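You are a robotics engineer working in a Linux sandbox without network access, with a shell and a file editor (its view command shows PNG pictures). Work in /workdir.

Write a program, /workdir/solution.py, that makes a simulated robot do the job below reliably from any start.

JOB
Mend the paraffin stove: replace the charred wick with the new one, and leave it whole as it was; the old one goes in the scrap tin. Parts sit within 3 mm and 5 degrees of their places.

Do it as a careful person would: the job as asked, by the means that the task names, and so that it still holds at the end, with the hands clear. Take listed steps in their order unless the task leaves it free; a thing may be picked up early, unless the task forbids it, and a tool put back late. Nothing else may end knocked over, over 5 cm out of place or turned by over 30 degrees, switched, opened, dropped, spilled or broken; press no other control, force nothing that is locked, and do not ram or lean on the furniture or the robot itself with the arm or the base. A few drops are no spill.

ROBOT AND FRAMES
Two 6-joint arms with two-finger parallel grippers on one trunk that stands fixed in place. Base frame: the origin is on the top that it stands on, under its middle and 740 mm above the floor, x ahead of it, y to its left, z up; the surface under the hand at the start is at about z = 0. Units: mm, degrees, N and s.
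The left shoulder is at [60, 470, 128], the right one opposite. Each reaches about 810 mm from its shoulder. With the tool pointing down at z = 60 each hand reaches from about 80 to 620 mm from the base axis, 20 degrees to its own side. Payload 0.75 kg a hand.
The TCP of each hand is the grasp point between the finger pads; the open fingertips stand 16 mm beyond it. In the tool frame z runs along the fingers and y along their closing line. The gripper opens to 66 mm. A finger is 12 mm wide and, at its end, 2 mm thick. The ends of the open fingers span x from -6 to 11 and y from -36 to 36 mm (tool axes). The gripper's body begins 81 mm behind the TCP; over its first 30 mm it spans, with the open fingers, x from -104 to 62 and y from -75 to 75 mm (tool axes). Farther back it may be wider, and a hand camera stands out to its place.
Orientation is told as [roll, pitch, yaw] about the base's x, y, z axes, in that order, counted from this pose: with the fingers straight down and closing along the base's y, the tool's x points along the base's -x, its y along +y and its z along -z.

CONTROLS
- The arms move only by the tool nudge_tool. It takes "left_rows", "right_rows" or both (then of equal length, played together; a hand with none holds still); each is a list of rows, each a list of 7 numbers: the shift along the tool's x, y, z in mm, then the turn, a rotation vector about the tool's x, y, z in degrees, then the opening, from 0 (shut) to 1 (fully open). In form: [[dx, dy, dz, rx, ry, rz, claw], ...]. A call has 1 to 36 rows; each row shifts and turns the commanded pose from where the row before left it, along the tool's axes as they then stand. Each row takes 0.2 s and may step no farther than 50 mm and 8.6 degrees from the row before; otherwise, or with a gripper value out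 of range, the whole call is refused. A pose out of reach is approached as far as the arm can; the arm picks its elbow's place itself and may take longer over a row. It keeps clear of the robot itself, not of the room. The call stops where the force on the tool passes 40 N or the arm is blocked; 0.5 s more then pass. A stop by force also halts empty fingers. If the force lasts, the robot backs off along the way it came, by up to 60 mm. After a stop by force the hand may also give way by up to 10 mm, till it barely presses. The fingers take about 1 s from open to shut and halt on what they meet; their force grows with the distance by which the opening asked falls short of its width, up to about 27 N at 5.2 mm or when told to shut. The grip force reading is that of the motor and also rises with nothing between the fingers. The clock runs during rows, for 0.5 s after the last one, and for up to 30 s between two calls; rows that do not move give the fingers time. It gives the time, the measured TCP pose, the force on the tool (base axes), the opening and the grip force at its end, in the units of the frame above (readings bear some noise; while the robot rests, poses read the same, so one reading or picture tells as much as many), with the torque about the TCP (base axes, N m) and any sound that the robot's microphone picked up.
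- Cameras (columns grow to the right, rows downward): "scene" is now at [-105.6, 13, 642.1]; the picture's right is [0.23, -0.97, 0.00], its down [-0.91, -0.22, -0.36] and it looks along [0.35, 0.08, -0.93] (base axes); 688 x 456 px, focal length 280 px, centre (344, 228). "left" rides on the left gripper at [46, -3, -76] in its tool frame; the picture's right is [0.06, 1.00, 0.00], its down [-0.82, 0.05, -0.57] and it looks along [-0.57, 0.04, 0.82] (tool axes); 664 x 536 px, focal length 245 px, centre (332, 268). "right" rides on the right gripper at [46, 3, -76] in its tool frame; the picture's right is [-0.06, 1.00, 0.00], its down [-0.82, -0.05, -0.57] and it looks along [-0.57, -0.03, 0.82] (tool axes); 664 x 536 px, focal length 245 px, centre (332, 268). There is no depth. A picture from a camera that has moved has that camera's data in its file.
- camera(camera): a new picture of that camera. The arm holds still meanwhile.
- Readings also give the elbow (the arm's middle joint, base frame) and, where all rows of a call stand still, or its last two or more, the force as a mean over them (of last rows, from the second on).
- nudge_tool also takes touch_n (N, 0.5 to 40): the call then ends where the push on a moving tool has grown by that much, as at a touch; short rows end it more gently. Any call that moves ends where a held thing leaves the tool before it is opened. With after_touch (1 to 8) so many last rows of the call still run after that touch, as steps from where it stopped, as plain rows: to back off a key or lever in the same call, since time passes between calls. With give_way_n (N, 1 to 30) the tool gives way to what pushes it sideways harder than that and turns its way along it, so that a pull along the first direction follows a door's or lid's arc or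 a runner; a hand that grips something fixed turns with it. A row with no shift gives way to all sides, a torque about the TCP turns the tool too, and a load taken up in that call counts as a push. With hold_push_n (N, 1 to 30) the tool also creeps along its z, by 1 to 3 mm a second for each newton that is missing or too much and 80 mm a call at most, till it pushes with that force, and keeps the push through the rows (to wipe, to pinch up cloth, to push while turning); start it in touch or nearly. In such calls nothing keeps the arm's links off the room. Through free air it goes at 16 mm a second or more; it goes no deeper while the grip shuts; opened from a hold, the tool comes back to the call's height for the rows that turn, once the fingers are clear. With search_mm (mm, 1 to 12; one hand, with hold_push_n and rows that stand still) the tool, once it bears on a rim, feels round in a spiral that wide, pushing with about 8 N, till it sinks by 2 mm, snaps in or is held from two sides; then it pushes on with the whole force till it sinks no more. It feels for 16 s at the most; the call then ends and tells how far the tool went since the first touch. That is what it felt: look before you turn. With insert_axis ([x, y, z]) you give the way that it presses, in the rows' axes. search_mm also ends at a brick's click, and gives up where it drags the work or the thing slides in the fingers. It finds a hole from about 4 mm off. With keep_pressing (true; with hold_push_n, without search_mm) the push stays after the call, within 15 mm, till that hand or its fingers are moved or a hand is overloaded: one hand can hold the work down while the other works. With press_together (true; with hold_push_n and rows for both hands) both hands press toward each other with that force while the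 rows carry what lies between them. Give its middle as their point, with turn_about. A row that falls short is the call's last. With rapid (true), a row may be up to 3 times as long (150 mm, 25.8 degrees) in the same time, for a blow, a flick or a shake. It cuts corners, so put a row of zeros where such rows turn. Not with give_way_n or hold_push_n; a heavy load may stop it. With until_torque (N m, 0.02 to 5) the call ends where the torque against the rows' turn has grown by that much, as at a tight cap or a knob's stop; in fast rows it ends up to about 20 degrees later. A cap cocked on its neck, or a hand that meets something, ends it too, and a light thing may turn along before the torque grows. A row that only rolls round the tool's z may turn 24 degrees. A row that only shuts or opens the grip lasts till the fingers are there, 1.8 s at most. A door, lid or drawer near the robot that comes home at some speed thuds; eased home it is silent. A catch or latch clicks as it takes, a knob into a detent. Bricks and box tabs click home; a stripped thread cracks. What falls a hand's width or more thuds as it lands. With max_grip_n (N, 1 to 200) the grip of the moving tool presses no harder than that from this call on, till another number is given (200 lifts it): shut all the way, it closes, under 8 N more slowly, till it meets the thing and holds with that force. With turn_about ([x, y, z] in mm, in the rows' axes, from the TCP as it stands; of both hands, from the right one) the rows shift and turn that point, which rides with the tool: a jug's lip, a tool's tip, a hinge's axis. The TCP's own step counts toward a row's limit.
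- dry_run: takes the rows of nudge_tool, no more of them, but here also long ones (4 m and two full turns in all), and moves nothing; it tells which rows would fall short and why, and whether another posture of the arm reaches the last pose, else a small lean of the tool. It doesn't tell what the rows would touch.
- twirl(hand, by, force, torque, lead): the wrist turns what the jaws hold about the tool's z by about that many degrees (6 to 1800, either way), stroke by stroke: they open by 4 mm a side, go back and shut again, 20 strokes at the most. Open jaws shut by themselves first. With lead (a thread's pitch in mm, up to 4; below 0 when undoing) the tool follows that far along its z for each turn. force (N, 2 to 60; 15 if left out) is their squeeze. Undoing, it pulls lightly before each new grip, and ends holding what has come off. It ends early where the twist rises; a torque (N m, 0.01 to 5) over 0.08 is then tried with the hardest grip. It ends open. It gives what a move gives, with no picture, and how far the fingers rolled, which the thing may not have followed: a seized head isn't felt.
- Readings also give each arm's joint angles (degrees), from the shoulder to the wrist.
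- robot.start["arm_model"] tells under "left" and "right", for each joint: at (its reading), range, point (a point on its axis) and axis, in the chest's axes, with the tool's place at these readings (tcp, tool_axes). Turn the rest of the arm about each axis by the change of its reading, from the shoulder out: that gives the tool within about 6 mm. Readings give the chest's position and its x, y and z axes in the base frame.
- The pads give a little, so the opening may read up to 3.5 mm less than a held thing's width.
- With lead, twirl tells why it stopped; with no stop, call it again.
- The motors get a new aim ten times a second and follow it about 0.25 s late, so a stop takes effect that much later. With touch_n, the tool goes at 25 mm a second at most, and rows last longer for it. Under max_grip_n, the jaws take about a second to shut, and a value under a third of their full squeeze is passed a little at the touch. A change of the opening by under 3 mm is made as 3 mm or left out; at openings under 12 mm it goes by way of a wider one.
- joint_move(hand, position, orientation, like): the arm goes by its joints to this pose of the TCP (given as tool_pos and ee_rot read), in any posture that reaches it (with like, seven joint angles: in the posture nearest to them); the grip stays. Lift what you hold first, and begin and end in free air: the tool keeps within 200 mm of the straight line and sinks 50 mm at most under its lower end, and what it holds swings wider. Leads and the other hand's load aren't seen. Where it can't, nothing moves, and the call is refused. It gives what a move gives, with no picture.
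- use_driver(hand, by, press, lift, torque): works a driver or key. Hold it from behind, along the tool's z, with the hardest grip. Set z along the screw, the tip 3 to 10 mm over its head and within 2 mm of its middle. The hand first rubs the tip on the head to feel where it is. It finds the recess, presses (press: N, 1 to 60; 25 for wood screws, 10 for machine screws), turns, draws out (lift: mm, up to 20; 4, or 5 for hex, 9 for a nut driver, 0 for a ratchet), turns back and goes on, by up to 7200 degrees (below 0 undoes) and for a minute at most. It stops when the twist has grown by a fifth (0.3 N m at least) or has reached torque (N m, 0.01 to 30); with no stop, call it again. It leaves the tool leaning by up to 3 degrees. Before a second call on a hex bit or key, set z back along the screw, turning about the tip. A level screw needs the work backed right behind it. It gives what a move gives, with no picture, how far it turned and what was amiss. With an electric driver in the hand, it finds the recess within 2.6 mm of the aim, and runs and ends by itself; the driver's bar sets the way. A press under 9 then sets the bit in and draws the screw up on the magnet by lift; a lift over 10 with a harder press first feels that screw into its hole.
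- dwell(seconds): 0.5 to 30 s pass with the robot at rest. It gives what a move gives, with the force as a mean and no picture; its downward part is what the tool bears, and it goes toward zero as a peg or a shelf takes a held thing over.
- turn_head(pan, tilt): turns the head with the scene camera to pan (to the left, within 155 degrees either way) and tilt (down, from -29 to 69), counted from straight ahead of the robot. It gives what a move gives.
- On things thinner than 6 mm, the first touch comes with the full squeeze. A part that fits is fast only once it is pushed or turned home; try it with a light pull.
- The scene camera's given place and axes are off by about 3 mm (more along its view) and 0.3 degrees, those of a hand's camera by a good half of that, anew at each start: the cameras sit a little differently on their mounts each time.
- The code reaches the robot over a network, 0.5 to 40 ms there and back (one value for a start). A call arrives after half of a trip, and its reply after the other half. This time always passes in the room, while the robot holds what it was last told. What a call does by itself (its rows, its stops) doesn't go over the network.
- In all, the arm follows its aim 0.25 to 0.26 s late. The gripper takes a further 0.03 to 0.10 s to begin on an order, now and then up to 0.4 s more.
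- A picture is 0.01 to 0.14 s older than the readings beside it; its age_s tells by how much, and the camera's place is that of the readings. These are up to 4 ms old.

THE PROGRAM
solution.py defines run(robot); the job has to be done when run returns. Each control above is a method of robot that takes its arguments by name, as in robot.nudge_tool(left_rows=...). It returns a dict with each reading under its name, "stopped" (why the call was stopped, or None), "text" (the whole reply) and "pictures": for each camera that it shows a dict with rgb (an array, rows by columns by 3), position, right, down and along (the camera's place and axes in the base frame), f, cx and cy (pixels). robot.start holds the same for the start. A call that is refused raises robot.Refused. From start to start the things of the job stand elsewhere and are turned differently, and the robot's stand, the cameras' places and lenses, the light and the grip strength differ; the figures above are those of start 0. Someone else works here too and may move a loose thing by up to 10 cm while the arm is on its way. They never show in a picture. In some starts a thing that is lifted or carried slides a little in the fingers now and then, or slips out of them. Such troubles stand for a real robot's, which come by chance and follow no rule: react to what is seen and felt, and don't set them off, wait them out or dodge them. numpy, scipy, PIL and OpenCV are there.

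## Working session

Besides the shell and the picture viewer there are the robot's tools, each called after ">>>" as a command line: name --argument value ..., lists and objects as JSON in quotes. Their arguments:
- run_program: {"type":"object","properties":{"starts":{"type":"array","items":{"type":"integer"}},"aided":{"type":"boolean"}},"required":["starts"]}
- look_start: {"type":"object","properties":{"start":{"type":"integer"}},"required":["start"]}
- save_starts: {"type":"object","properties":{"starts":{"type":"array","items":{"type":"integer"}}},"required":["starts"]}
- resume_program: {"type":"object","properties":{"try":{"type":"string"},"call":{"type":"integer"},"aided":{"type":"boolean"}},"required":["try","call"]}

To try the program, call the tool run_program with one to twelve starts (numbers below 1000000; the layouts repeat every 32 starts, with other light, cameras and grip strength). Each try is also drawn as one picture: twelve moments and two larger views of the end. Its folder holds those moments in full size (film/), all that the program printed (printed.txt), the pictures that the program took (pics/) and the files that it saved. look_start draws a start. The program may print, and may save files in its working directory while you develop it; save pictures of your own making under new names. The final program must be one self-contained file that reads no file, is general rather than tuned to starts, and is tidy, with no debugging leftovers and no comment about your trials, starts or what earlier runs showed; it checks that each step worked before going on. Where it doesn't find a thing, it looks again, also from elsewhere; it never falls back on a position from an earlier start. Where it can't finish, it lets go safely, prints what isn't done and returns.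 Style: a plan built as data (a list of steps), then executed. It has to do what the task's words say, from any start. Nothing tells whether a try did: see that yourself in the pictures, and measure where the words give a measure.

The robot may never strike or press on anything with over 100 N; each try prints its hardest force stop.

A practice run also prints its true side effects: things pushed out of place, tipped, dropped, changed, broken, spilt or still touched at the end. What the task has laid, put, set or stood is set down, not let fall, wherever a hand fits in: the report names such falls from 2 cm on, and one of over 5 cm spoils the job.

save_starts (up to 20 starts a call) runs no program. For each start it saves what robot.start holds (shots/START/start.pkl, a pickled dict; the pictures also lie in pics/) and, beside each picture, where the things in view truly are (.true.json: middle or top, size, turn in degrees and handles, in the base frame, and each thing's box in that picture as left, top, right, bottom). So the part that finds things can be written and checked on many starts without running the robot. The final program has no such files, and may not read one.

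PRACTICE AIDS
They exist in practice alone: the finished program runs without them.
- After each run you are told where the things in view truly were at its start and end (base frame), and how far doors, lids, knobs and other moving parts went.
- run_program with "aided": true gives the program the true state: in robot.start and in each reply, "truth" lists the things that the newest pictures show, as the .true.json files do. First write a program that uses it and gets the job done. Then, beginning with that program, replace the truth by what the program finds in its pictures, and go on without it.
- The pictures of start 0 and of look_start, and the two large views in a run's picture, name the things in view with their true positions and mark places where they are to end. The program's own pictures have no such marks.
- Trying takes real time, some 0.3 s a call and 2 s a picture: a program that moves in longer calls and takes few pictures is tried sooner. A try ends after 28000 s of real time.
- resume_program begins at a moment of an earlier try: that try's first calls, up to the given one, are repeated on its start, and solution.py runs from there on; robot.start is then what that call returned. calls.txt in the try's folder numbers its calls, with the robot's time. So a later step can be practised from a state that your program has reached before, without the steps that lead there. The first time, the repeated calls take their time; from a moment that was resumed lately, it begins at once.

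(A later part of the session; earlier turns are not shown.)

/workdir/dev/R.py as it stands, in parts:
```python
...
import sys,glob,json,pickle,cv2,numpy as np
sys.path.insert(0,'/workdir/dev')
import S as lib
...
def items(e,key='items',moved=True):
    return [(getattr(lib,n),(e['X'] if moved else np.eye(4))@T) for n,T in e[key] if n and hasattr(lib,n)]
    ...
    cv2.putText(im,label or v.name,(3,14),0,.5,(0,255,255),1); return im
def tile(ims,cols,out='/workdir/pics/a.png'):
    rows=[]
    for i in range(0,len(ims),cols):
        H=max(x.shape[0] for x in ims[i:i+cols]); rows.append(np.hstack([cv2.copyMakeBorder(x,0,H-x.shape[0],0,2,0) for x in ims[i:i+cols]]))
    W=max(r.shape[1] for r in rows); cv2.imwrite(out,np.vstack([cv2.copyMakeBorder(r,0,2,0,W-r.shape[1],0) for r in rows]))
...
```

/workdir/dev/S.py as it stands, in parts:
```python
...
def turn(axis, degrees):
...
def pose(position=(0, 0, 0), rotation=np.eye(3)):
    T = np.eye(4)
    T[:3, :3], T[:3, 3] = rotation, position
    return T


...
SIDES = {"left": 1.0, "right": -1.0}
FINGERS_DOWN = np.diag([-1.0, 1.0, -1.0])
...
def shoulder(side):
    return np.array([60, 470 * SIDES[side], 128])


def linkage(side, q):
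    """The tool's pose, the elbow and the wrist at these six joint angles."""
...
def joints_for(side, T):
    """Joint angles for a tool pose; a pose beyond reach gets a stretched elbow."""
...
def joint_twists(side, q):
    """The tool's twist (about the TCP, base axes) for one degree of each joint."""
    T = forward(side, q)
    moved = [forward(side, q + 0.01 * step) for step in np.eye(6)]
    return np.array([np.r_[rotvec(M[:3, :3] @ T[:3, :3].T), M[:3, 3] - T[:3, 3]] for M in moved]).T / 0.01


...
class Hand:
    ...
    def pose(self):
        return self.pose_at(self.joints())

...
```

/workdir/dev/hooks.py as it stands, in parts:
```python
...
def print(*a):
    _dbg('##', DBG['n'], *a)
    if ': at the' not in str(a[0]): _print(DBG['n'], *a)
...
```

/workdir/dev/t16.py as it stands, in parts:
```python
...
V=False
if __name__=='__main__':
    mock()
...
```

```bash
cd /workdir && ls runs/013_start2 && cat > dev/J.py <<'E'
"""commanded vs measured joints"""
import sys,pickle,numpy as np
sys.path.insert(0,'/workdir/dev')
from S import *
np.set_printoptions(precision=2,suppress=True,linewidth=220)
def rd(r,side):
    return pose(r[f'{side}_tool_pos'], Rotation.from_euler('xyz',r[f'{side}_ee_rot'],degrees=True).as_matrix()@FINGERS_DOWN)
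def load(d,side):
    calls=pickle.load(open(f'/workdir/runs/{d}/calls.pkl','rb'))
    C=rd(calls[0]['r'],side); out=[]; i=list(SIDES).index(side)
    for c in calls:
        rows=c['args'].get(f'{side}_rows')
        if rows:
            for r in rows: C=C@pose(r[:3],Rotation.from_rotvec(r[3:6],degrees=True).as_matrix())
        if rows or c['n']==0:
            r=c['r']; T=rd(r,side); q=joints_for(side,T)
            W=np.r_[r[f'{side}_torque'],np.array(r[f'{side}_contact_force'])/1000]
            tau=joint_twists(side,q).T@W*57.2958
            out.append(dict(n=c['n'],t=r['time'],qc=joints_for(side,C),q=q,q7=np.array(r[f'{side}_joint angles']),tau=tau,F=np.array(r[f'{side}_contact_force']),T=T,C=C.copy(),held=c['held'][i],rows=len(rows or []),slack=c['slack'] and c['slack'][i]))
    return out
if __name__=='__main__':
    o=load(sys.argv[1],sys.argv[2]); a,b=int(sys.argv[3]),int(sys.argv[4]); p=o[0]
    for e in o:
        if a<=e['n']<=b: print(e['n'],e['rows'],'q',e['q'].round(0),'dc',(e['qc']-p['qc'])[:3],'dq',(e['q']-p['q'])[:3],'e',e['qc']-e['q'],'tau',e['tau'],e['q7'][2])
        p=e
    print(o[-1]['slack'])
E
python3 dev/J.py 013_start2 left 0 112
```

```text
calls.pkl
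calls.txt
debug.txt
film
film.png
log.pkl
pics
printed.txt
solution.py
0 0 q [ 13. -18.  77.   0. 122.  14.] dc [0. 0. 0.] dq [0. 0. 0.] e [0. 0. 0. 0. 0. 0.] tau [-0.05  0.09 -0.06 -0.02 -0.08 -0.  ] 0.0
4 15 q [ 72. -54. 113.   2.  86.  -1.] dc [ 56.9  -36.2   36.42] dq [ 58.03 -36.26  36.09] e [-1.14  0.06  0.33  0.99 -0.5  -1.  ] tau [-0.17 -0.48 -2.06 -0.1  -0.7   0.05] 0.0
6 6 q [ 73. -30. 106.  -2.  84.  -0.] dc [ 2.16 24.07 -7.87] dq [ 1.34 23.99 -6.97] e [-0.32  0.14 -0.57  0.61  0.04 -0.16] tau [-0.19  0.73  3.09 -0.03  1.35  0.03] 0.0
8 2 q [ 75. -32. 107.  -2.  84.  -0.] dc [ 1.7  -2.24  2.08] dq [ 1.87 -1.64  1.15] e [-0.49 -0.45  0.37  0.91 -0.04 -0.38] tau [ 0.22 -0.25 -2.64  0.09 -1.78 -0.01] 0.0
9 4 q [ 72. -29. 105.  -2.  84.   0.] dc [-3.16  4.01 -3.57] dq [-2.97  3.47 -2.53] e [-0.69  0.09 -0.67  0.79 -0.13 -0.43] tau [-0.22  0.8   2.68 -0.05  1.29  0.  ] 0.0
10 4 q [ 75. -32. 108.  -2.  84.   0.] dc [ 3.16 -4.01  3.57] dq [ 2.92 -3.39  2.91] e [-0.45 -0.53 -0.01  0.7   0.01 -0.59] tau [-0.1  -0.42 -2.56 -0.17 -1.3   0.01] 0.0
11 12 q [ 15. -41. 103.  -2.  94.   1.] dc [-58.43  -8.12  -4.76] dq [-59.24  -9.    -4.31] e [ 0.37  0.35 -0.46 -0.23 -0.41  0.23] tau [0.12 0.58 2.39 0.15 1.13 0.  ] 0.0
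55 18 q [ 80. -14. 101.  -5.  60.   6.] dc [64.18 26.12 -2.44] dq [64.58 26.68 -2.36] e [-0.04 -0.22 -0.54  0.65 -0.6  -0.21] tau [-0.05  0.7   3.43  0.04  2.21 -0.04] 0.0
57 2 q [ 80. -17. 108.  -6.  51.   7.] dc [ 0.35 -3.01  8.42] dq [ 0.22 -2.15  7.29] e [ 0.09 -1.09  0.59  0.29 -0.89  0.1 ] tau [-0.29 -0.17 -3.21 -0.19 -1.85  0.05] 0.0
58 1 q [ 80. -17. 109.  -6.  51.   7.] dc [ 0.01 -0.49  0.19] dq [ 0.12 -0.42  0.28] e [-0.02 -1.16  0.5   0.69 -0.67 -0.25] tau [-0.31 -0.01 -2.81 -0.18 -1.91  0.04] 0.0
60 2 q [ 80. -17. 110.  -6.  51.   8.] dc [0.02 1.32 0.61] dq [ 0.   -0.08  1.26] e [-0.    0.25 -0.15  0.75 -0.21 -0.44] tau [-0.35 -1.38 -1.61 -0.12 -0.33  0.05] 0.0
61 2 q [ 81. -16. 110.  -7.  51.   8.] dc [0.03 1.05 0.17] dq [0.34 1.08 0.09] e [-0.31  0.22 -0.07  1.02 -0.19 -0.79] tau [ 0.04 -1.33 -1.12  0.06 -0.39  0.05] 0.0
62 2 q [ 80. -15. 110.  -6.  51.   7.] dc [-0.35  0.82  0.4 ] dq [-0.57  1.    0.21] e [-0.09  0.04  0.11  0.61 -0.12  0.05] tau [ 0.31 -1.3  -1.78  0.01 -0.47 -0.04] 0.0
63 1 q [ 80. -15. 110.  -6.  51.   8.] dc [ 0.47 -0.62  0.25] dq [ 0.34 -0.07  0.27] e [ 0.04 -0.51  0.09  0.78 -0.14 -0.43] tau [-0.23 -0.85 -2.16 -0.11 -1.2   0.04] 0.0
65 1 q [ 81. -15. 111.  -6.  51.   8.] dc [-0.3  -0.68  0.52] dq [ 0.04 -0.03  0.38] e [-0.31 -1.16  0.23  0.72 -0.19 -0.53] tau [ 0.45 -0.28 -3.29 -0.03 -1.95 -0.06] 0.0
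66 1 q [ 80. -15. 111.  -6.  51.   7.] dc [-0.17 -0.07 -0.91] dq [-0.17 -0.17  0.01] e [-0.31 -1.05 -0.68  0.67 -0.24 -0.26] tau [ 0.12  2.07  2.11  0.07  0.41 -0.04] 0.0
67 1 q [ 80. -15. 111.  -6.  51.   8.] dc [-0.01  0.59 -0.4 ] dq [ 0.09 -0.02 -0.08] e [-0.4  -0.45 -1.    0.75 -0.15 -0.39] tau [0.05 1.34 2.62 0.15 1.31 0.01] 0.0
68 1 q [ 80. -15. 110.  -6.  51.   7.] dc [-0.07  0.11 -0.26] dq [-0.15  0.04 -0.39] e [-0.32 -0.38 -0.88  0.67 -0.18 -0.19] tau [ 0.42  1.75  2.89  0.22  0.99 -0.04] 0.0
69 3 q [ 80. -15. 110.  -6.  51.   8.] dc [0. 0. 0.] dq [ 0.04  0.   -0.12] e [-0.36 -0.38 -0.75  0.77 -0.43 -0.69] tau [ 0.2  -0.43  0.41  0.22  0.21  0.07] 0.0
70 4 q [ 80. -15. 109.  -5.  52.   7.] dc [-0.02 -0.67 -1.75] dq [-0.35 -0.03 -1.09] e [-0.03 -1.03 -1.41  0.17  0.11 -0.16] tau [0.54 3.63 3.44 0.46 0.6  0.08] 0.0
71 2 q [ 80. -15. 108.  -6.  54.   8.] dc [-0.01 -0.05 -1.34] dq [ 0.19 -0.02 -1.54] e [-0.24 -1.05 -1.2   0.82  0.05 -1.  ] tau [0.13 3.14 3.04 0.27 0.55 0.03] 0.0
72 3 q [ 80. -15. 106.  -6.  55.   7.] dc [-0.01 -0.01 -1.66] dq [-0.06 -0.01 -1.69] e [-0.19 -1.06 -1.17  0.7  -0.05 -0.66] tau [-0.25  3.59  3.12  0.13  0.43  0.07] 0.0
73 3 q [ 80. -15. 104.  -6.  57.   7.] dc [-0.01  0.03 -1.72] dq [ 0.08  0.03 -1.65] e [-0.29 -1.06 -1.25  0.8   0.1  -0.82] tau [-0.03  3.31  3.14  0.13  0.55  0.  ] 0.0
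74 3 q [ 80. -15. 102.  -6.  59.   7.] dc [-0.01  0.65 -1.77] dq [ 0.1  -0.01 -2.2 ] e [-0.39 -0.4  -0.82  0.79 -0.12 -0.89] tau [-0.06  1.85  4.42  0.25  2.03  0.04] 0.0
75 3 q [ 80. -15. 101.  -6.  60.   7.] dc [-0.01  0.13 -1.85] dq [ 0.03  0.09 -1.51] e [-0.44 -0.35 -1.15  0.77  0.18 -0.71] tau [0.2  1.78 4.2  0.31 1.89 0.06] 0.0
76 3 q [ 80. -15.  99.  -6.  62.   7.] dc [-0.01  0.17 -1.74] dq [-0.07  0.16 -1.84] e [-0.38 -0.35 -1.05  0.64  0.09 -0.61] tau [-0.05  1.77  4.52  0.24  2.18  0.03] 0.0
77 3 q [ 80. -15.  97.  -6.  64.   7.] dc [-0.01  0.23 -1.93] dq [ 0.05  0.08 -1.77] e [-0.44 -0.2  -1.21  0.76  0.09 -0.65] tau [-0.33  1.97  4.47  0.09  2.07  0.05] 0.0
78 3 q [ 80. -15.  95.  -6.  65.   7.] dc [-0.01  0.28 -1.98] dq [ 0.15  0.09 -1.86] e [-0.61 -0.01 -1.33  0.97  0.08 -1.13] tau [-0.34  2.01  4.52  0.17  2.11  0.08] 0.0
79 3 q [ 80. -14.  93.  -6.  67.   7.] dc [-0.01  0.33 -2.07] dq [ 0.01  0.33 -2.02] e [-0.64 -0.01 -1.37  0.97  0.12 -1.24] tau [-0.3   1.79  4.35  0.12  2.12  0.05] 0.0
80 3 q [ 80. -14.  91.  -6.  69.   7.] dc [-0.01  0.38 -2.1 ] dq [ 0.02  0.53 -2.14] e [-0.67 -0.16 -1.34  1.01  0.23 -1.14] tau [-0.33  2.32  4.61  0.07  2.12  0.04] 0.0
81 3 q [ 80. -14.  89.  -6.  71.   6.] dc [-0.01  0.42 -2.12] dq [-0.01  0.4  -2.31] e [-0.68 -0.14 -1.15  0.97  0.03 -1.03] tau [-0.37  1.66  4.22 -0.    2.15 -0.  ] 0.0
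82 3 q [ 80. -13.  87.  -6.  72.   6.] dc [-0.01  0.49 -2.27] dq [ 0.01  0.34 -1.94] e [-0.7   0.01 -1.47  0.95  0.11 -0.97] tau [-0.06  2.59  4.77  0.22  2.16  0.07] 0.0
83 3 q [ 81. -12.  84.  -5.  74.   6.] dc [-0.01  0.51 -2.2 ] dq [ 0.01  0.71 -2.59] e [-0.72 -0.18 -1.08  0.83  0.03 -0.7 ] tau [-0.17  2.2   4.78  0.15  2.39  0.06] 0.0
84 3 q [ 81. -12.  82.  -6.  76.   6.] dc [-0.01  0.61 -2.42] dq [ 0.05  0.38 -2.05] e [-0.78  0.05 -1.45  1.02  0.15 -0.97] tau [-0.59  1.96  4.33  0.05  2.21  0.08] 0.0
85 3 q [ 81. -11.  80.  -5.  77.   6.] dc [-0.01  0.64 -2.41] dq [-0.04  0.67 -2.18] e [-0.76  0.02 -1.69  1.    0.53 -0.88] tau [0.07 2.16 4.53 0.27 2.3  0.07] 0.0
86 3 q [ 81. -11.  77.  -5.  79.   6.] dc [-0.01  0.68 -2.41] dq [ 0.03  0.86 -2.74] e [-0.79 -0.16 -1.35  1.    0.38 -0.82] tau [0.18 2.02 4.36 0.29 2.3  0.05] 0.0
87 3 q [ 81. -10.  74.  -6.  81.   6.] dc [-0.01  0.8  -2.72] dq [ 0.11  0.63 -2.57] e [-0.92  0.01 -1.5   1.17  0.33 -1.02] tau [0.04 2.38 5.05 0.31 2.76 0.08] 0.0
88 2 q [81. -9. 73. -5. 82.  5.] dc [-0.01  0.42 -1.36] dq [-0.09  0.6  -1.66] e [-0.83 -0.17 -1.21  1.    0.25 -0.7 ] tau [0.07 2.16 4.53 0.29 2.46 0.08] 0.0
90 27 q [38. 23. 71.  3. 53. -7.] dc [-42.29  32.76  -2.71] dq [-42.97  32.52  -2.2 ] e [-0.15  0.08 -1.71  0.41 -0.02 -0.59] tau [0.11 2.34 4.97 0.1  3.11 0.06] 0.0
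93 1 q [38. 23. 75.  3. 48. -8.] dc [ 0.3  -1.88  5.51] dq [ 0.01 -0.1   3.99] e [ 0.14 -1.7  -0.2   0.39 -0.4  -0.68] tau [-0.11  1.02 -3.18  0.02 -2.55 -0.02] 0.0
94 2 q [38. 22. 75.  3. 48. -8.] dc [ 0.01 -1.1   0.39] dq [ 0.01 -1.08  0.68] e [ 0.14 -1.72 -0.48  0.36 -0.11 -0.62] tau [-0.11  1.3  -3.23  0.11 -2.78  0.06] 0.0
95 1 q [38. 22. 75.  3. 48. -8.] dc [ 0.01  1.08 -0.75] dq [-0.01  0.01 -0.04] e [ 0.15 -0.66 -1.2   0.33 -0.03 -0.6 ] tau [-0.44  2.06  2.23 -0.03  1.11  0.08] 0.0
96 1 q [38. 22. 75.  3. 48. -8.] dc [ 0.    0.51 -0.17] dq [ 0.07  0.01 -0.3 ] e [ 0.09 -0.15 -1.07  0.56 -0.2  -0.74] tau [-0.25  1.75  4.    0.    2.36  0.07] 0.0
97 2 q [38. 22. 75.  3. 48. -7.] dc [-0.1  -1.28  0.43] dq [ 0.07 -0.02  0.07] e [-0.07 -1.41 -0.7   0.56 -0.11 -0.79] tau [ 0.01  2.39 -0.26  0.02 -0.82  0.02] 0.0
98 4 q [38. 22. 75.  3. 47. -8.] dc [0. 0. 0.] dq [-0.03 -0.01  0.07] e [-0.05 -1.41 -0.77  0.31  0.03 -0.52] tau [-0.12  1.98 -1.   -0.   -1.21  0.02] 0.0
100 1 q [38. 22. 70.  3. 53. -7.] dc [ 0.26  1.6  -5.68] dq [-0.    0.15 -4.71] e [ 0.21  0.04 -1.74  0.01  0.47 -0.08] tau [-0.03  3.25  5.39  0.01  2.9   0.07] 0.0
103 2 q [38. 22. 75.  3. 48. -7.] dc [ 0.07 -0.85  5.74] dq [ 0.34 -0.11  4.31] e [-0.06 -0.69 -0.31  0.76 -0.31 -1.07] tau [-0.22  0.8  -1.45  0.11 -1.2   0.08] 0.0
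104 1 q [38. 22. 75.  3. 48. -7.] dc [-0.14  1.11 -1.09] dq [0.01 0.34 0.06] e [-0.22  0.08 -1.46  0.72 -0.2  -0.94] tau [-0.06  2.19  4.85 -0.06  2.98  0.03] 0.0
105 1 q [38. 23. 75.  3. 48. -7.] dc [-0.13  0.59 -0.28] dq [ 0.02  0.45 -0.08] e [-0.36  0.21 -1.66  0.71  0.18 -0.94] tau [0.4  2.36 4.79 0.04 2.9  0.03] 0.0
106 1 q [38. 23. 75.  3. 48. -7.] dc [-0.13  0.4  -0.01] dq [-0.21  0.44 -0.1 ] e [-0.28  0.17 -1.57  0.49  0.4  -0.68] tau [0.46 1.78 3.94 0.07 2.33 0.02] 0.0
107 2 q [38. 24. 75.  3. 48. -7.] dc [-0.03 -0.02  1.16] dq [-0.09  0.3   0.05] e [-0.21 -0.14 -0.45  0.36  0.32 -0.83] tau [ 0.26 -0.97 -0.95  0.11 -0.43  0.02] 0.0
108 1 q [38. 24. 75.  3. 47. -7.] dc [0.   0.07 0.37] dq [ 0.03 -0.02  0.34] e [-0.24 -0.06 -0.42  0.37  0.4  -0.89] tau [ 0.33 -3.61 -3.88  0.15 -1.4   0.01] 0.0
109 1 q [38. 24. 75.  3. 47. -7.] dc [0.   0.07 0.37] dq [-0.   -0.01  0.15] e [-0.24  0.03 -0.2   0.35  0.4  -0.91] tau [ 0.09 -2.89 -2.93  0.1  -1.08  0.05] 0.0
110 2 q [38. 24. 75.  3. 47. -7.] dc [ 0.32 -0.44 -0.55] dq [-0.    0.03 -0.01] e [ 0.08 -0.44 -0.74  0.51 -0.04 -0.77] tau [0.24 1.13 1.48 0.07 0.66 0.03] 0.0
111 3 q [38. 24. 75.  3. 47. -8.] dc [0. 0. 0.] dq [-0.04  0.    0.  ] e [ 0.12 -0.44 -0.74  0.36 -0.04 -0.23] tau [-0.33  0.73  1.24 -0.12  0.68 -0.  ] 0.0
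112 4 q [38. 24. 74.  3. 48. -7.] dc [-0.   -0.52 -1.8 ] dq [ 0.17  0.04 -1.14] e [-0.06 -1.   -1.4   0.49  0.52 -0.41] tau [0.3  3.   2.43 0.05 0.7  0.01] 0.0
[0.15 0.28 0.44 0.15 0.15 0.15]
```

```bash
cd /workdir && cat > dev/j1.py <<'E'
from J import *
import matplotlib; matplotlib.use('Agg'); import matplotlib.pyplot as plt
fig,ax=plt.subplots(6,3,figsize=(16,16))
k=0
for d in ('013_start2','013_start4','013_start30'):
  for side in SIDES:
    o=load(d,side)
    q=np.array([e['q'] for e in o]); E=np.array([e['qc']-e['q'] for e in o]); dq=np.r_[np.zeros((1,6)),np.diff(q,axis=0)]
    L=np.array([e['held']=='drum' for e in o])
    lev=[]
    for x in q:
        T,el,wr=linkage(side,x); u=turn('z',-SIDES[side]*x[0])[:,0]
        lev.append([(el-shoulder(side))@u,(wr-el)@u,(T[:3,3]-wr)@u])
    lev=np.array(lev)
    g2=lev@[1,.6,.15]; g3=lev@[0,.6,.15]
    for j,g in ((0,q[:,0]),(1,g2),(2,g3)):
        for m,c in ((dq[:,j]>.25,'r'),(dq[:,j]<-.25,'b')):
            ax[k,j].plot(g[m&~L],E[m&~L,j],c+'.',ms=4); ax[k,j].plot(g[m&L],E[m&L,j],c+'x',ms=4)
        ax[k,j].set_title(f'{d} {side} q{j+1}',fontsize=9); ax[k,j].grid()
    k+=1
plt.tight_layout(); plt.savefig('/workdir/pics/a.png',dpi=80)
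E
cd dev && python3 j1.py
```

```text
Traceback (most recent call last):
  File "/workdir/dev/j1.py", line 2, in <module>
    import matplotlib; matplotlib.use('Agg'); import matplotlib.pyplot as plt
    ^^^^^^^^^^^^^^^^^
ModuleNotFoundError: No module named 'matplotlib'
```

```bash
cd /workdir && cat > dev/P.py <<'E'
"""tiny plots"""
import cv2,numpy as np
COL=dict(r=(0,0,220),b=(220,0,0),g=(0,150,0),k=(0,0,0),m=(200,0,200),c=(200,200,0),y=(0,160,220))
def plot(series,title='',w=460,h=230,xl=None,yl=None):
    im=np.full((h,w,3),255,np.uint8)
    X=np.concatenate([np.ravel(s[0]) for s in series]); Y=np.concatenate([np.ravel(s[1]) for s in series])
    x0,x1=xl or (X.min(),X.max()); y0,y1=yl or (Y.min(),Y.max())
    fx=lambda x:int(35+(x-x0)/(x1-x0+1e-9)*(w-45)); fy=lambda y:int(h-18-(y-y0)/(y1-y0+1e-9)*(h-34))
    def ticks(a,b):
        st=10**np.floor(np.log10((b-a)/4+1e-9)); st*=min([1,2,5,10],key=lambda k:abs((b-a)/(st*k)-5)); return np.arange(np.ceil(a/st)*st,b+1e-9,st)
    for t in ticks(x0,x1): cv2.line(im,(fx(t),16),(fx(t),h-18),(225,)*3); cv2.putText(im,f'{t:g}',(fx(t)-10,h-4),0,.35,(0,0,0))
    for t in ticks(y0,y1): cv2.line(im,(35,fy(t)),(w-10,fy(t)),(225,)*3); cv2.putText(im,f'{round(t,3):g}',(1,fy(t)+4),0,.35,(0,0,0))
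    for x,y,st in series:
        pts=[(fx(a),fy(b)) for a,b in zip(x,y)]
        for i,p in enumerate(pts):
            if '-' in st and i: cv2.line(im,pts[i-1],p,COL[st[0]])
            if 'x' in st: cv2.drawMarker(im,p,COL[st[0]],cv2.MARKER_TILTED_CROSS,5)
            if '.' in st: cv2.circle(im,p,1,COL[st[0]],-1)
    cv2.putText(im,title,(40,12),0,.4,(0,0,0)); return im
def show(ims,cols,out='/workdir/pics/a.png'):
    while len(ims)%cols: ims.append(np.full_like(ims[0],255))
    cv2.imwrite(out,np.vstack([np.hstack(ims[i:i+cols]) for i in range(0,len(ims),cols)]))
E
cat > dev/j1.py <<'E'
from J import *
from P import *
ims=[]
for d in ('013_start2','013_start4','013_start30'):
  for side in SIDES:
    o=load(d,side)
    q=np.array([e['q'] for e in o]); E=np.array([e['qc']-e['q'] for e in o]); dq=np.r_[np.zeros((1,6)),np.diff(q,axis=0)]
    L=np.array([e['held']=='drum' for e in o])
    lev=[]
    for x in q:
        T,el,wr=linkage(side,x); u=turn('z',-SIDES[side]*x[0])[:,0]
        lev.append([(el-shoulder(side))@u,(wr-el)@u,(T[:3,3]-wr)@u])
    lev=np.array(lev)
    g2=lev@[1,.6,.15]; g3=lev@[0,.6,.15]
    for j,g in ((0,q[:,0]),(1,g2),(2,g3)):
        s=[]
        for m,c in ((dq[:,j]>.25,'r'),(dq[:,j]<-.25,'b')):
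            s+=[(g[m&~L],E[m&~L,j],c+'.'),(g[m&L],E[m&L,j],c+'x')]
        ims.append(plot(s,f'{d} {side} q{j+1}'))
show(ims,3)
E
cd dev && python3 j1.py
```

```text
(no output)
```

View /workdir/pics/a.png

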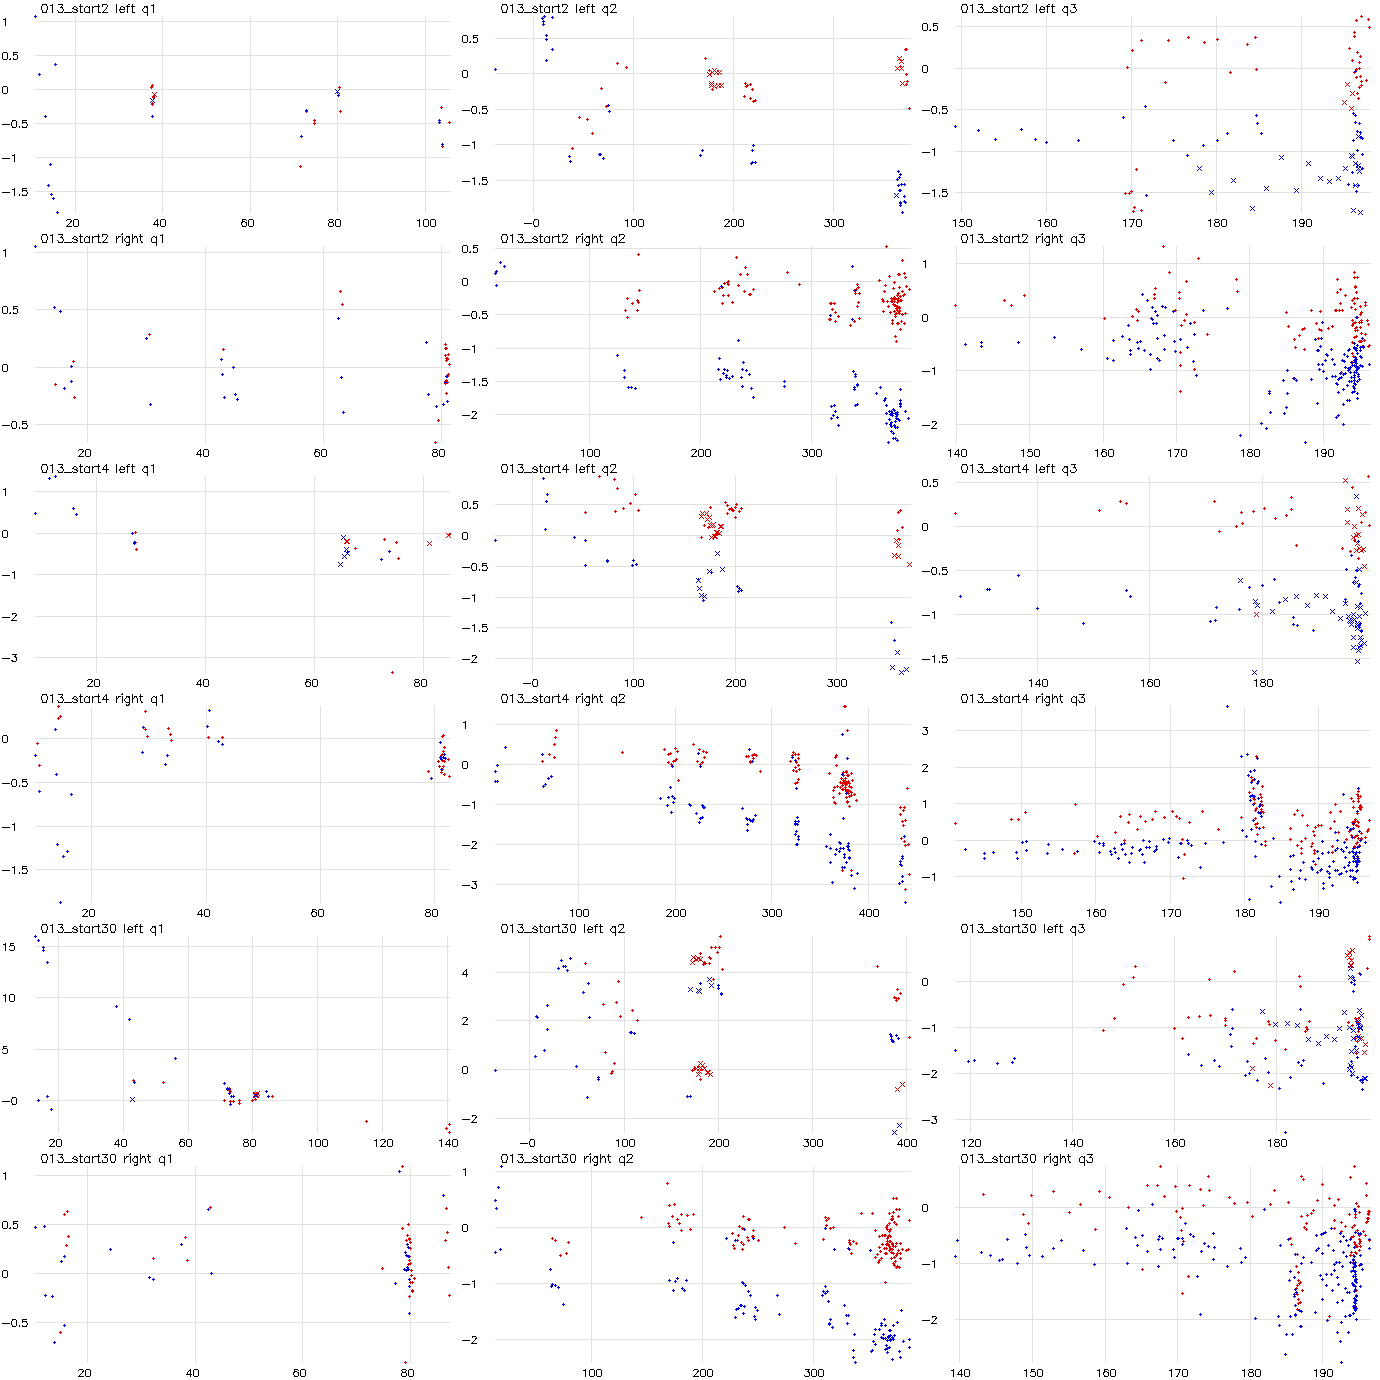

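```bash
cd /workdir && cat > dev/j2.py <<'E'
from J import *
from P import *
ims=[]
for d,side in (('013_start2','right'),('013_start4','right'),('013_start30','right'),('013_start30','left')):
    o=load(d,side)
    q=np.array([e['q'] for e in o]); E=np.array([e['qc']-e['q'] for e in o]); dq=np.r_[np.zeros((1,6)),np.diff(q,axis=0)]
    n=np.arange(len(o))
    for j in (1,2):
        s=[(n,q[:,j]/40-(4 if j==2 else 3),'g-')]
        for m,c in ((dq[:,j]>.2,'r'),(dq[:,j]<-.2,'b'),(abs(dq[:,j])<=.2,'k')):
            s+=[(n[m],E[m,j],c+'.')]
        ims.append(plot(s,f'{d} {side} q{j+1}',w=1500,h=190))
show(ims,1)
E
cd dev && python3 j2.py; python3 - <<'E'
import sys; sys.path.insert(0,'/workdir/dev')
from J import *
o=load('013_start30','left'); p=o[0]
for e in o:
    if abs((e['qc']-e['q'])-(p['qc']-p['q'])).max()>3 and e['n']<420: print(e['n'],e['rows'],e['q'].round(),e['qc']-e['q'],e['q7'], (e['C'][:3,3]-e['T'][:3,3]))
    p=e
E
```

```text
363 2 [  85.  -29.  150.   21.   65. -140.] [ 0.62  4.55 -1.1   0.68  0.48  0.45] [  84.8  -28.7    0.   149.8   20.8   65.2 -140.3] [-3.84 -0.79 -6.58]
373 29 [ 17. -41. 103.  -3.  94.  -0.] [13.5   2.62 -1.43 -8.22  1.57  9.95] [ 16.6 -41.2   0.  103.3  -2.9  94.   -0.2] [  2.42 -20.54   0.6 ]
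375 36 [115. -25. 134. -22.  81. 106.] [-2.05  3.61 -0.77  1.4  -0.85 -2.99] [115.2 -24.6   0.  134.1 -21.6  81.2 105.6] [ -0.02  -4.65 -10.45]
390 18 [ 74. -13. 117.  -2.  45.  -3.] [ 0.35  4.77 -2.21  0.16  0.51  0.13] [ 74.1 -12.6   0.  117.3  -2.5  45.1  -3.2] [  0.76 -12.68 -18.45]
```

View /workdir/pics/a.png

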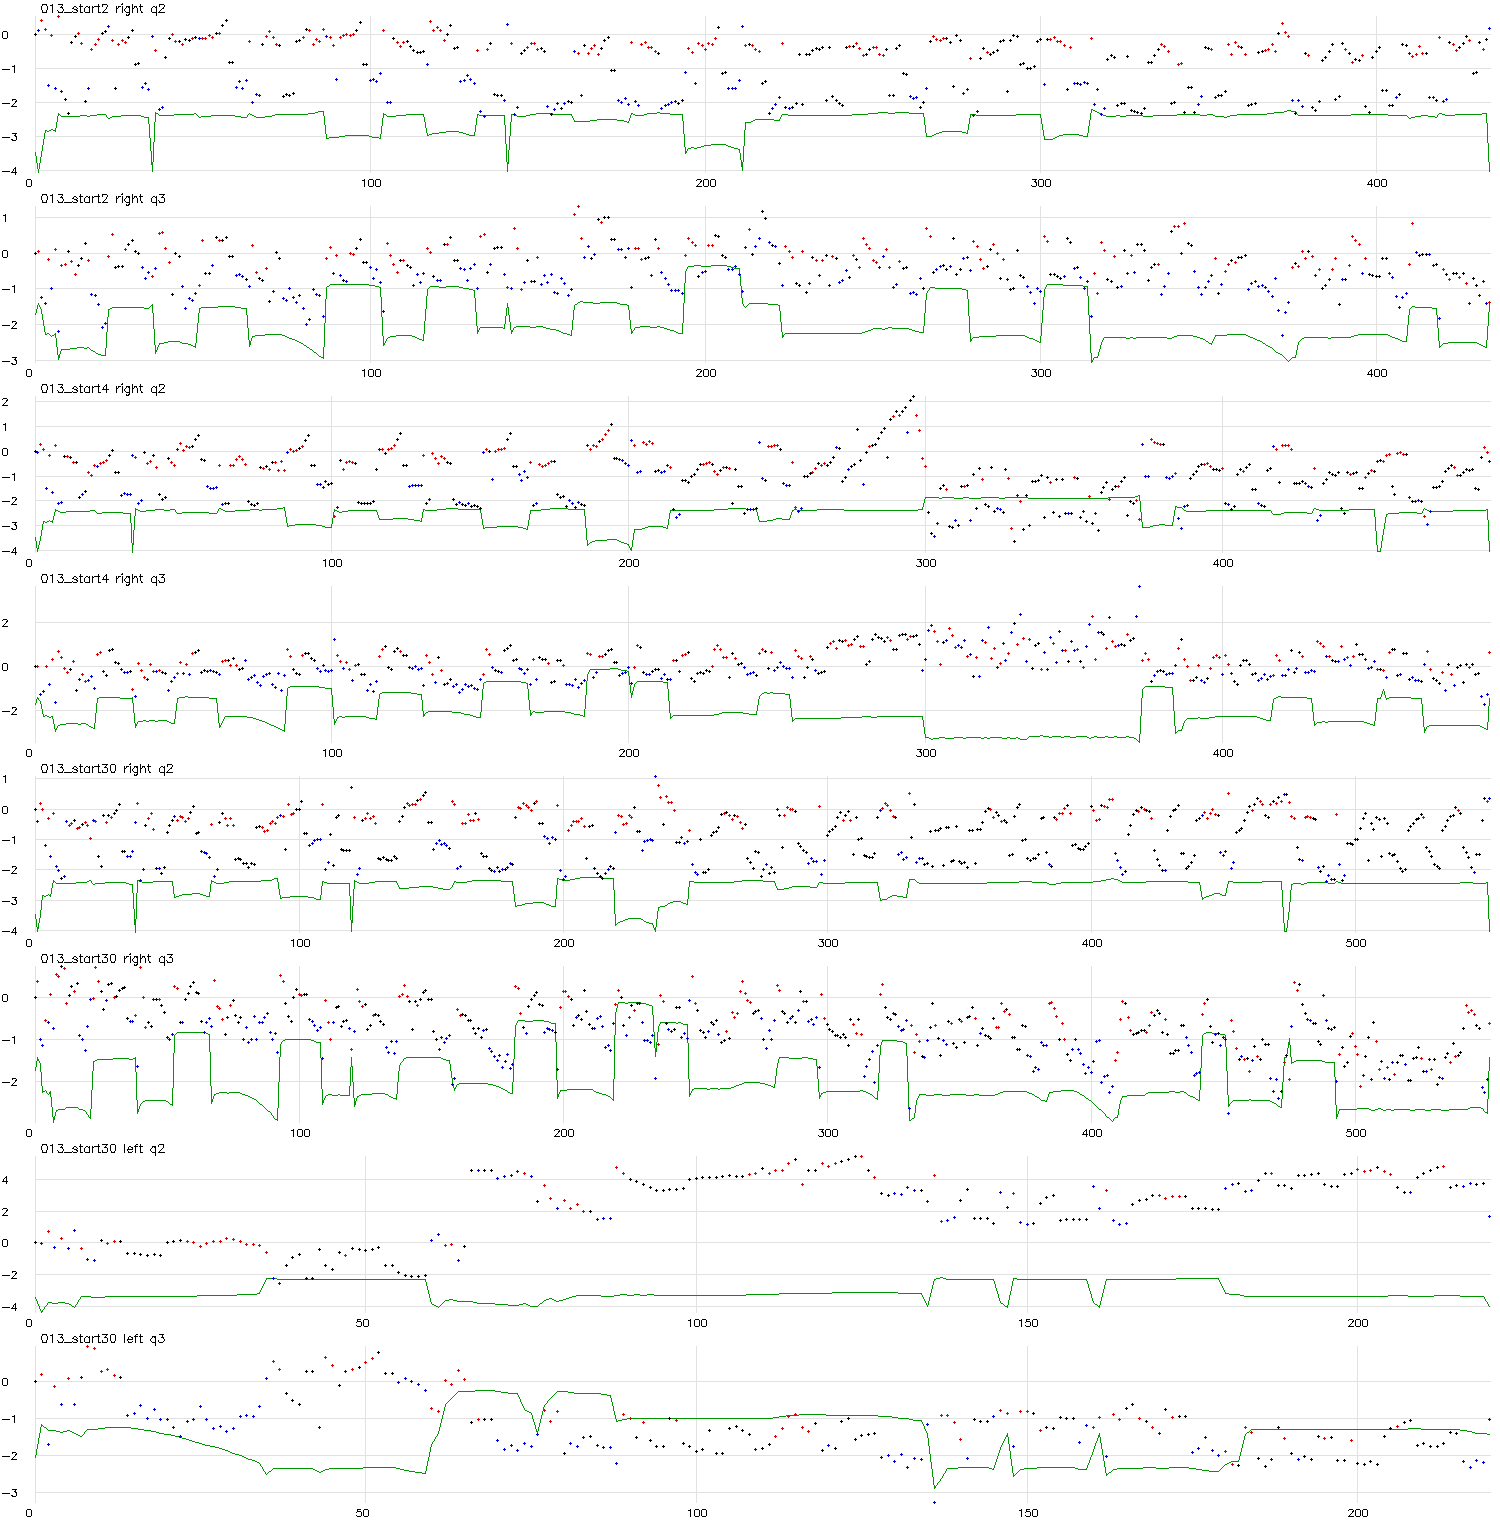

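```bash
cd /workdir && cat > dev/j3.py <<'E'
from J import *
from scipy.optimize import minimize
D={}
for d in ('013_start2','013_start4','013_start30'):
  for side in SIDES:
    o=load(d,side)
    q=np.array([e['q'] for e in o]); qc=np.array([e['qc'] for e in o])
    lev=[]
    for x in q:
        T,el,wr=linkage(side,x); u=turn('z',-SIDES[side]*x[0])[:,0]
        lev.append([(el-shoulder(side))@u,(wr-el)@u,(T[:3,3]-wr)@u])
    D[d,side]=dict(q=q,qc=qc,lev=np.array(lev),drum=np.array([e['held']=='drum' for e in o]),F=np.array([e['F'] for e in o]),t=np.array([e['t'] for e in o]),rows=np.array([e['rows'] for e in o]),n=np.array([e['n'] for e in o]))
pickle.dump(D,open('/tmp/D.pkl','wb'))
def sim(d,j,half,mix):
    q,qc=d['q'][:,j],d['qc'][:,j]; play=0; res=[];kind=[]
    for i in range(1,len(q)):
        dc=qc[i]-qc[i-1]; dq=q[i]-q[i-1]; h=half[i]
        p=play+dc; pred=p-np.clip(p,-h,h)
        new=np.clip(p-dq,-h,h)
        if abs(dq)>.15: new+=mix*(np.sign(dq)*h-new)
        if abs(d['qc'][i]-d['qc'][i-1])[:3].max()<4 and d['F'][i,2]<4 and d['F'][i-1,2]<4 and abs(dc)>.05: res.append(dq-pred); kind.append(np.sign(dc)!=np.sign(play))
        play=new
    return np.array(res),np.array(kind)
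if __name__=='__main__':
  for j in (0,1,2):
    for k,d in D.items():
        g=(d['lev']@([1,.6,.15] if j!=2 else [0,.6,.15]))/(370 if j!=2 else 190)
        def f(x): 
            r,_=sim(d,j,np.maximum(x[0]+(x[1]*abs(g) if j==1 else 0*g),0),np.clip(x[2],0,1)); return np.mean(np.sqrt(r**2+.01))
        b=min((minimize(f,[a,.4,.5],method='Nelder-Mead',options=dict(xatol=.01,fatol=1e-4)) for a in (.1,.4)),key=lambda r:r.fun)
        x=b.x; r,kd=sim(d,j,x[0]+(x[1]*abs(g) if j==1 else 0*g),np.clip(x[2],0,1))
        print('q',j+1,k,x,'same n %d rms %.2f  rev n %d rms %.2f max %.2f'%((~kd).sum(),r[~kd].std(),kd.sum(),r[kd].std(),abs(r).max()))
E
cd dev && python3 j3.py
```

```text
q 1 ('013_start2', 'left') [0.2 0.2 0.6] same n 15 rms 0.11  rev n 15 rms 0.18 max 0.59
q 1 ('013_start2', 'right') [0.19 0.22 0.64] same n 63 rms 0.09  rev n 36 rms 0.08 max 0.27
q 1 ('013_start4', 'left') [0.18 0.35 0.26] same n 22 rms 0.16  rev n 27 rms 0.10 max 0.50
q 1 ('013_start4', 'right') [0.15 0.32 0.55] same n 55 rms 0.10  rev n 33 rms 0.09 max 0.41
q 1 ('013_start30', 'left') [0.15 0.45 0.57] same n 20 rms 0.13  rev n 41 rms 0.16 max 0.56
q 1 ('013_start30', 'right') [ 0.22  0.79 -0.05] same n 96 rms 0.09  rev n 46 rms 0.04 max 0.27
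q 2 ('013_start2', 'left') [0.24 0.69 0.24] same n 67 rms 0.14  rev n 22 rms 0.12 max 0.50
q 2 ('013_start2', 'right') [0.51 0.33 0.85] same n 187 rms 0.15  rev n 74 rms 0.27 max 1.72
q 2 ('013_start4', 'left') [0.22 0.72 0.76] same n 70 rms 0.10  rev n 24 rms 0.10 max 0.32
q 2 ('013_start4', 'right') [0.49 0.34 0.88] same n 194 rms 0.21  rev n 52 rms 0.23 max 1.41
q 2 ('013_start30', 'left') [0.23 0.79 0.64] same n 86 rms 0.15  rev n 24 rms 0.08 max 0.45
q 2 ('013_start30', 'right') [0.3  0.61 0.58] same n 259 rms 0.16  rev n 77 rms 0.14 max 0.88
q 3 ('013_start2', 'left') [ 0.57 -0.33  0.34] same n 59 rms 0.24  rev n 24 rms 0.17 max 0.78
q 3 ('013_start2', 'right') [0.44 0.39 0.48] same n 184 rms 0.29  rev n 85 rms 0.25 max 0.97
q 3 ('013_start4', 'left') [0.51 0.44 0.44] same n 54 rms 0.16  rev n 38 rms 0.24 max 0.72
q 3 ('013_start4', 'right') [ 0.46 -0.11  0.29] same n 158 rms 0.27  rev n 85 rms 0.47 max 2.04
q 3 ('013_start30', 'left') [0.35 0.01 0.61] same n 91 rms 0.21  rev n 35 rms 0.24 max 0.80
q 3 ('013_start30', 'right') [0.43 0.09 0.27] same n 250 rms 0.27  rev n 91 rms 0.24 max 1.05
```

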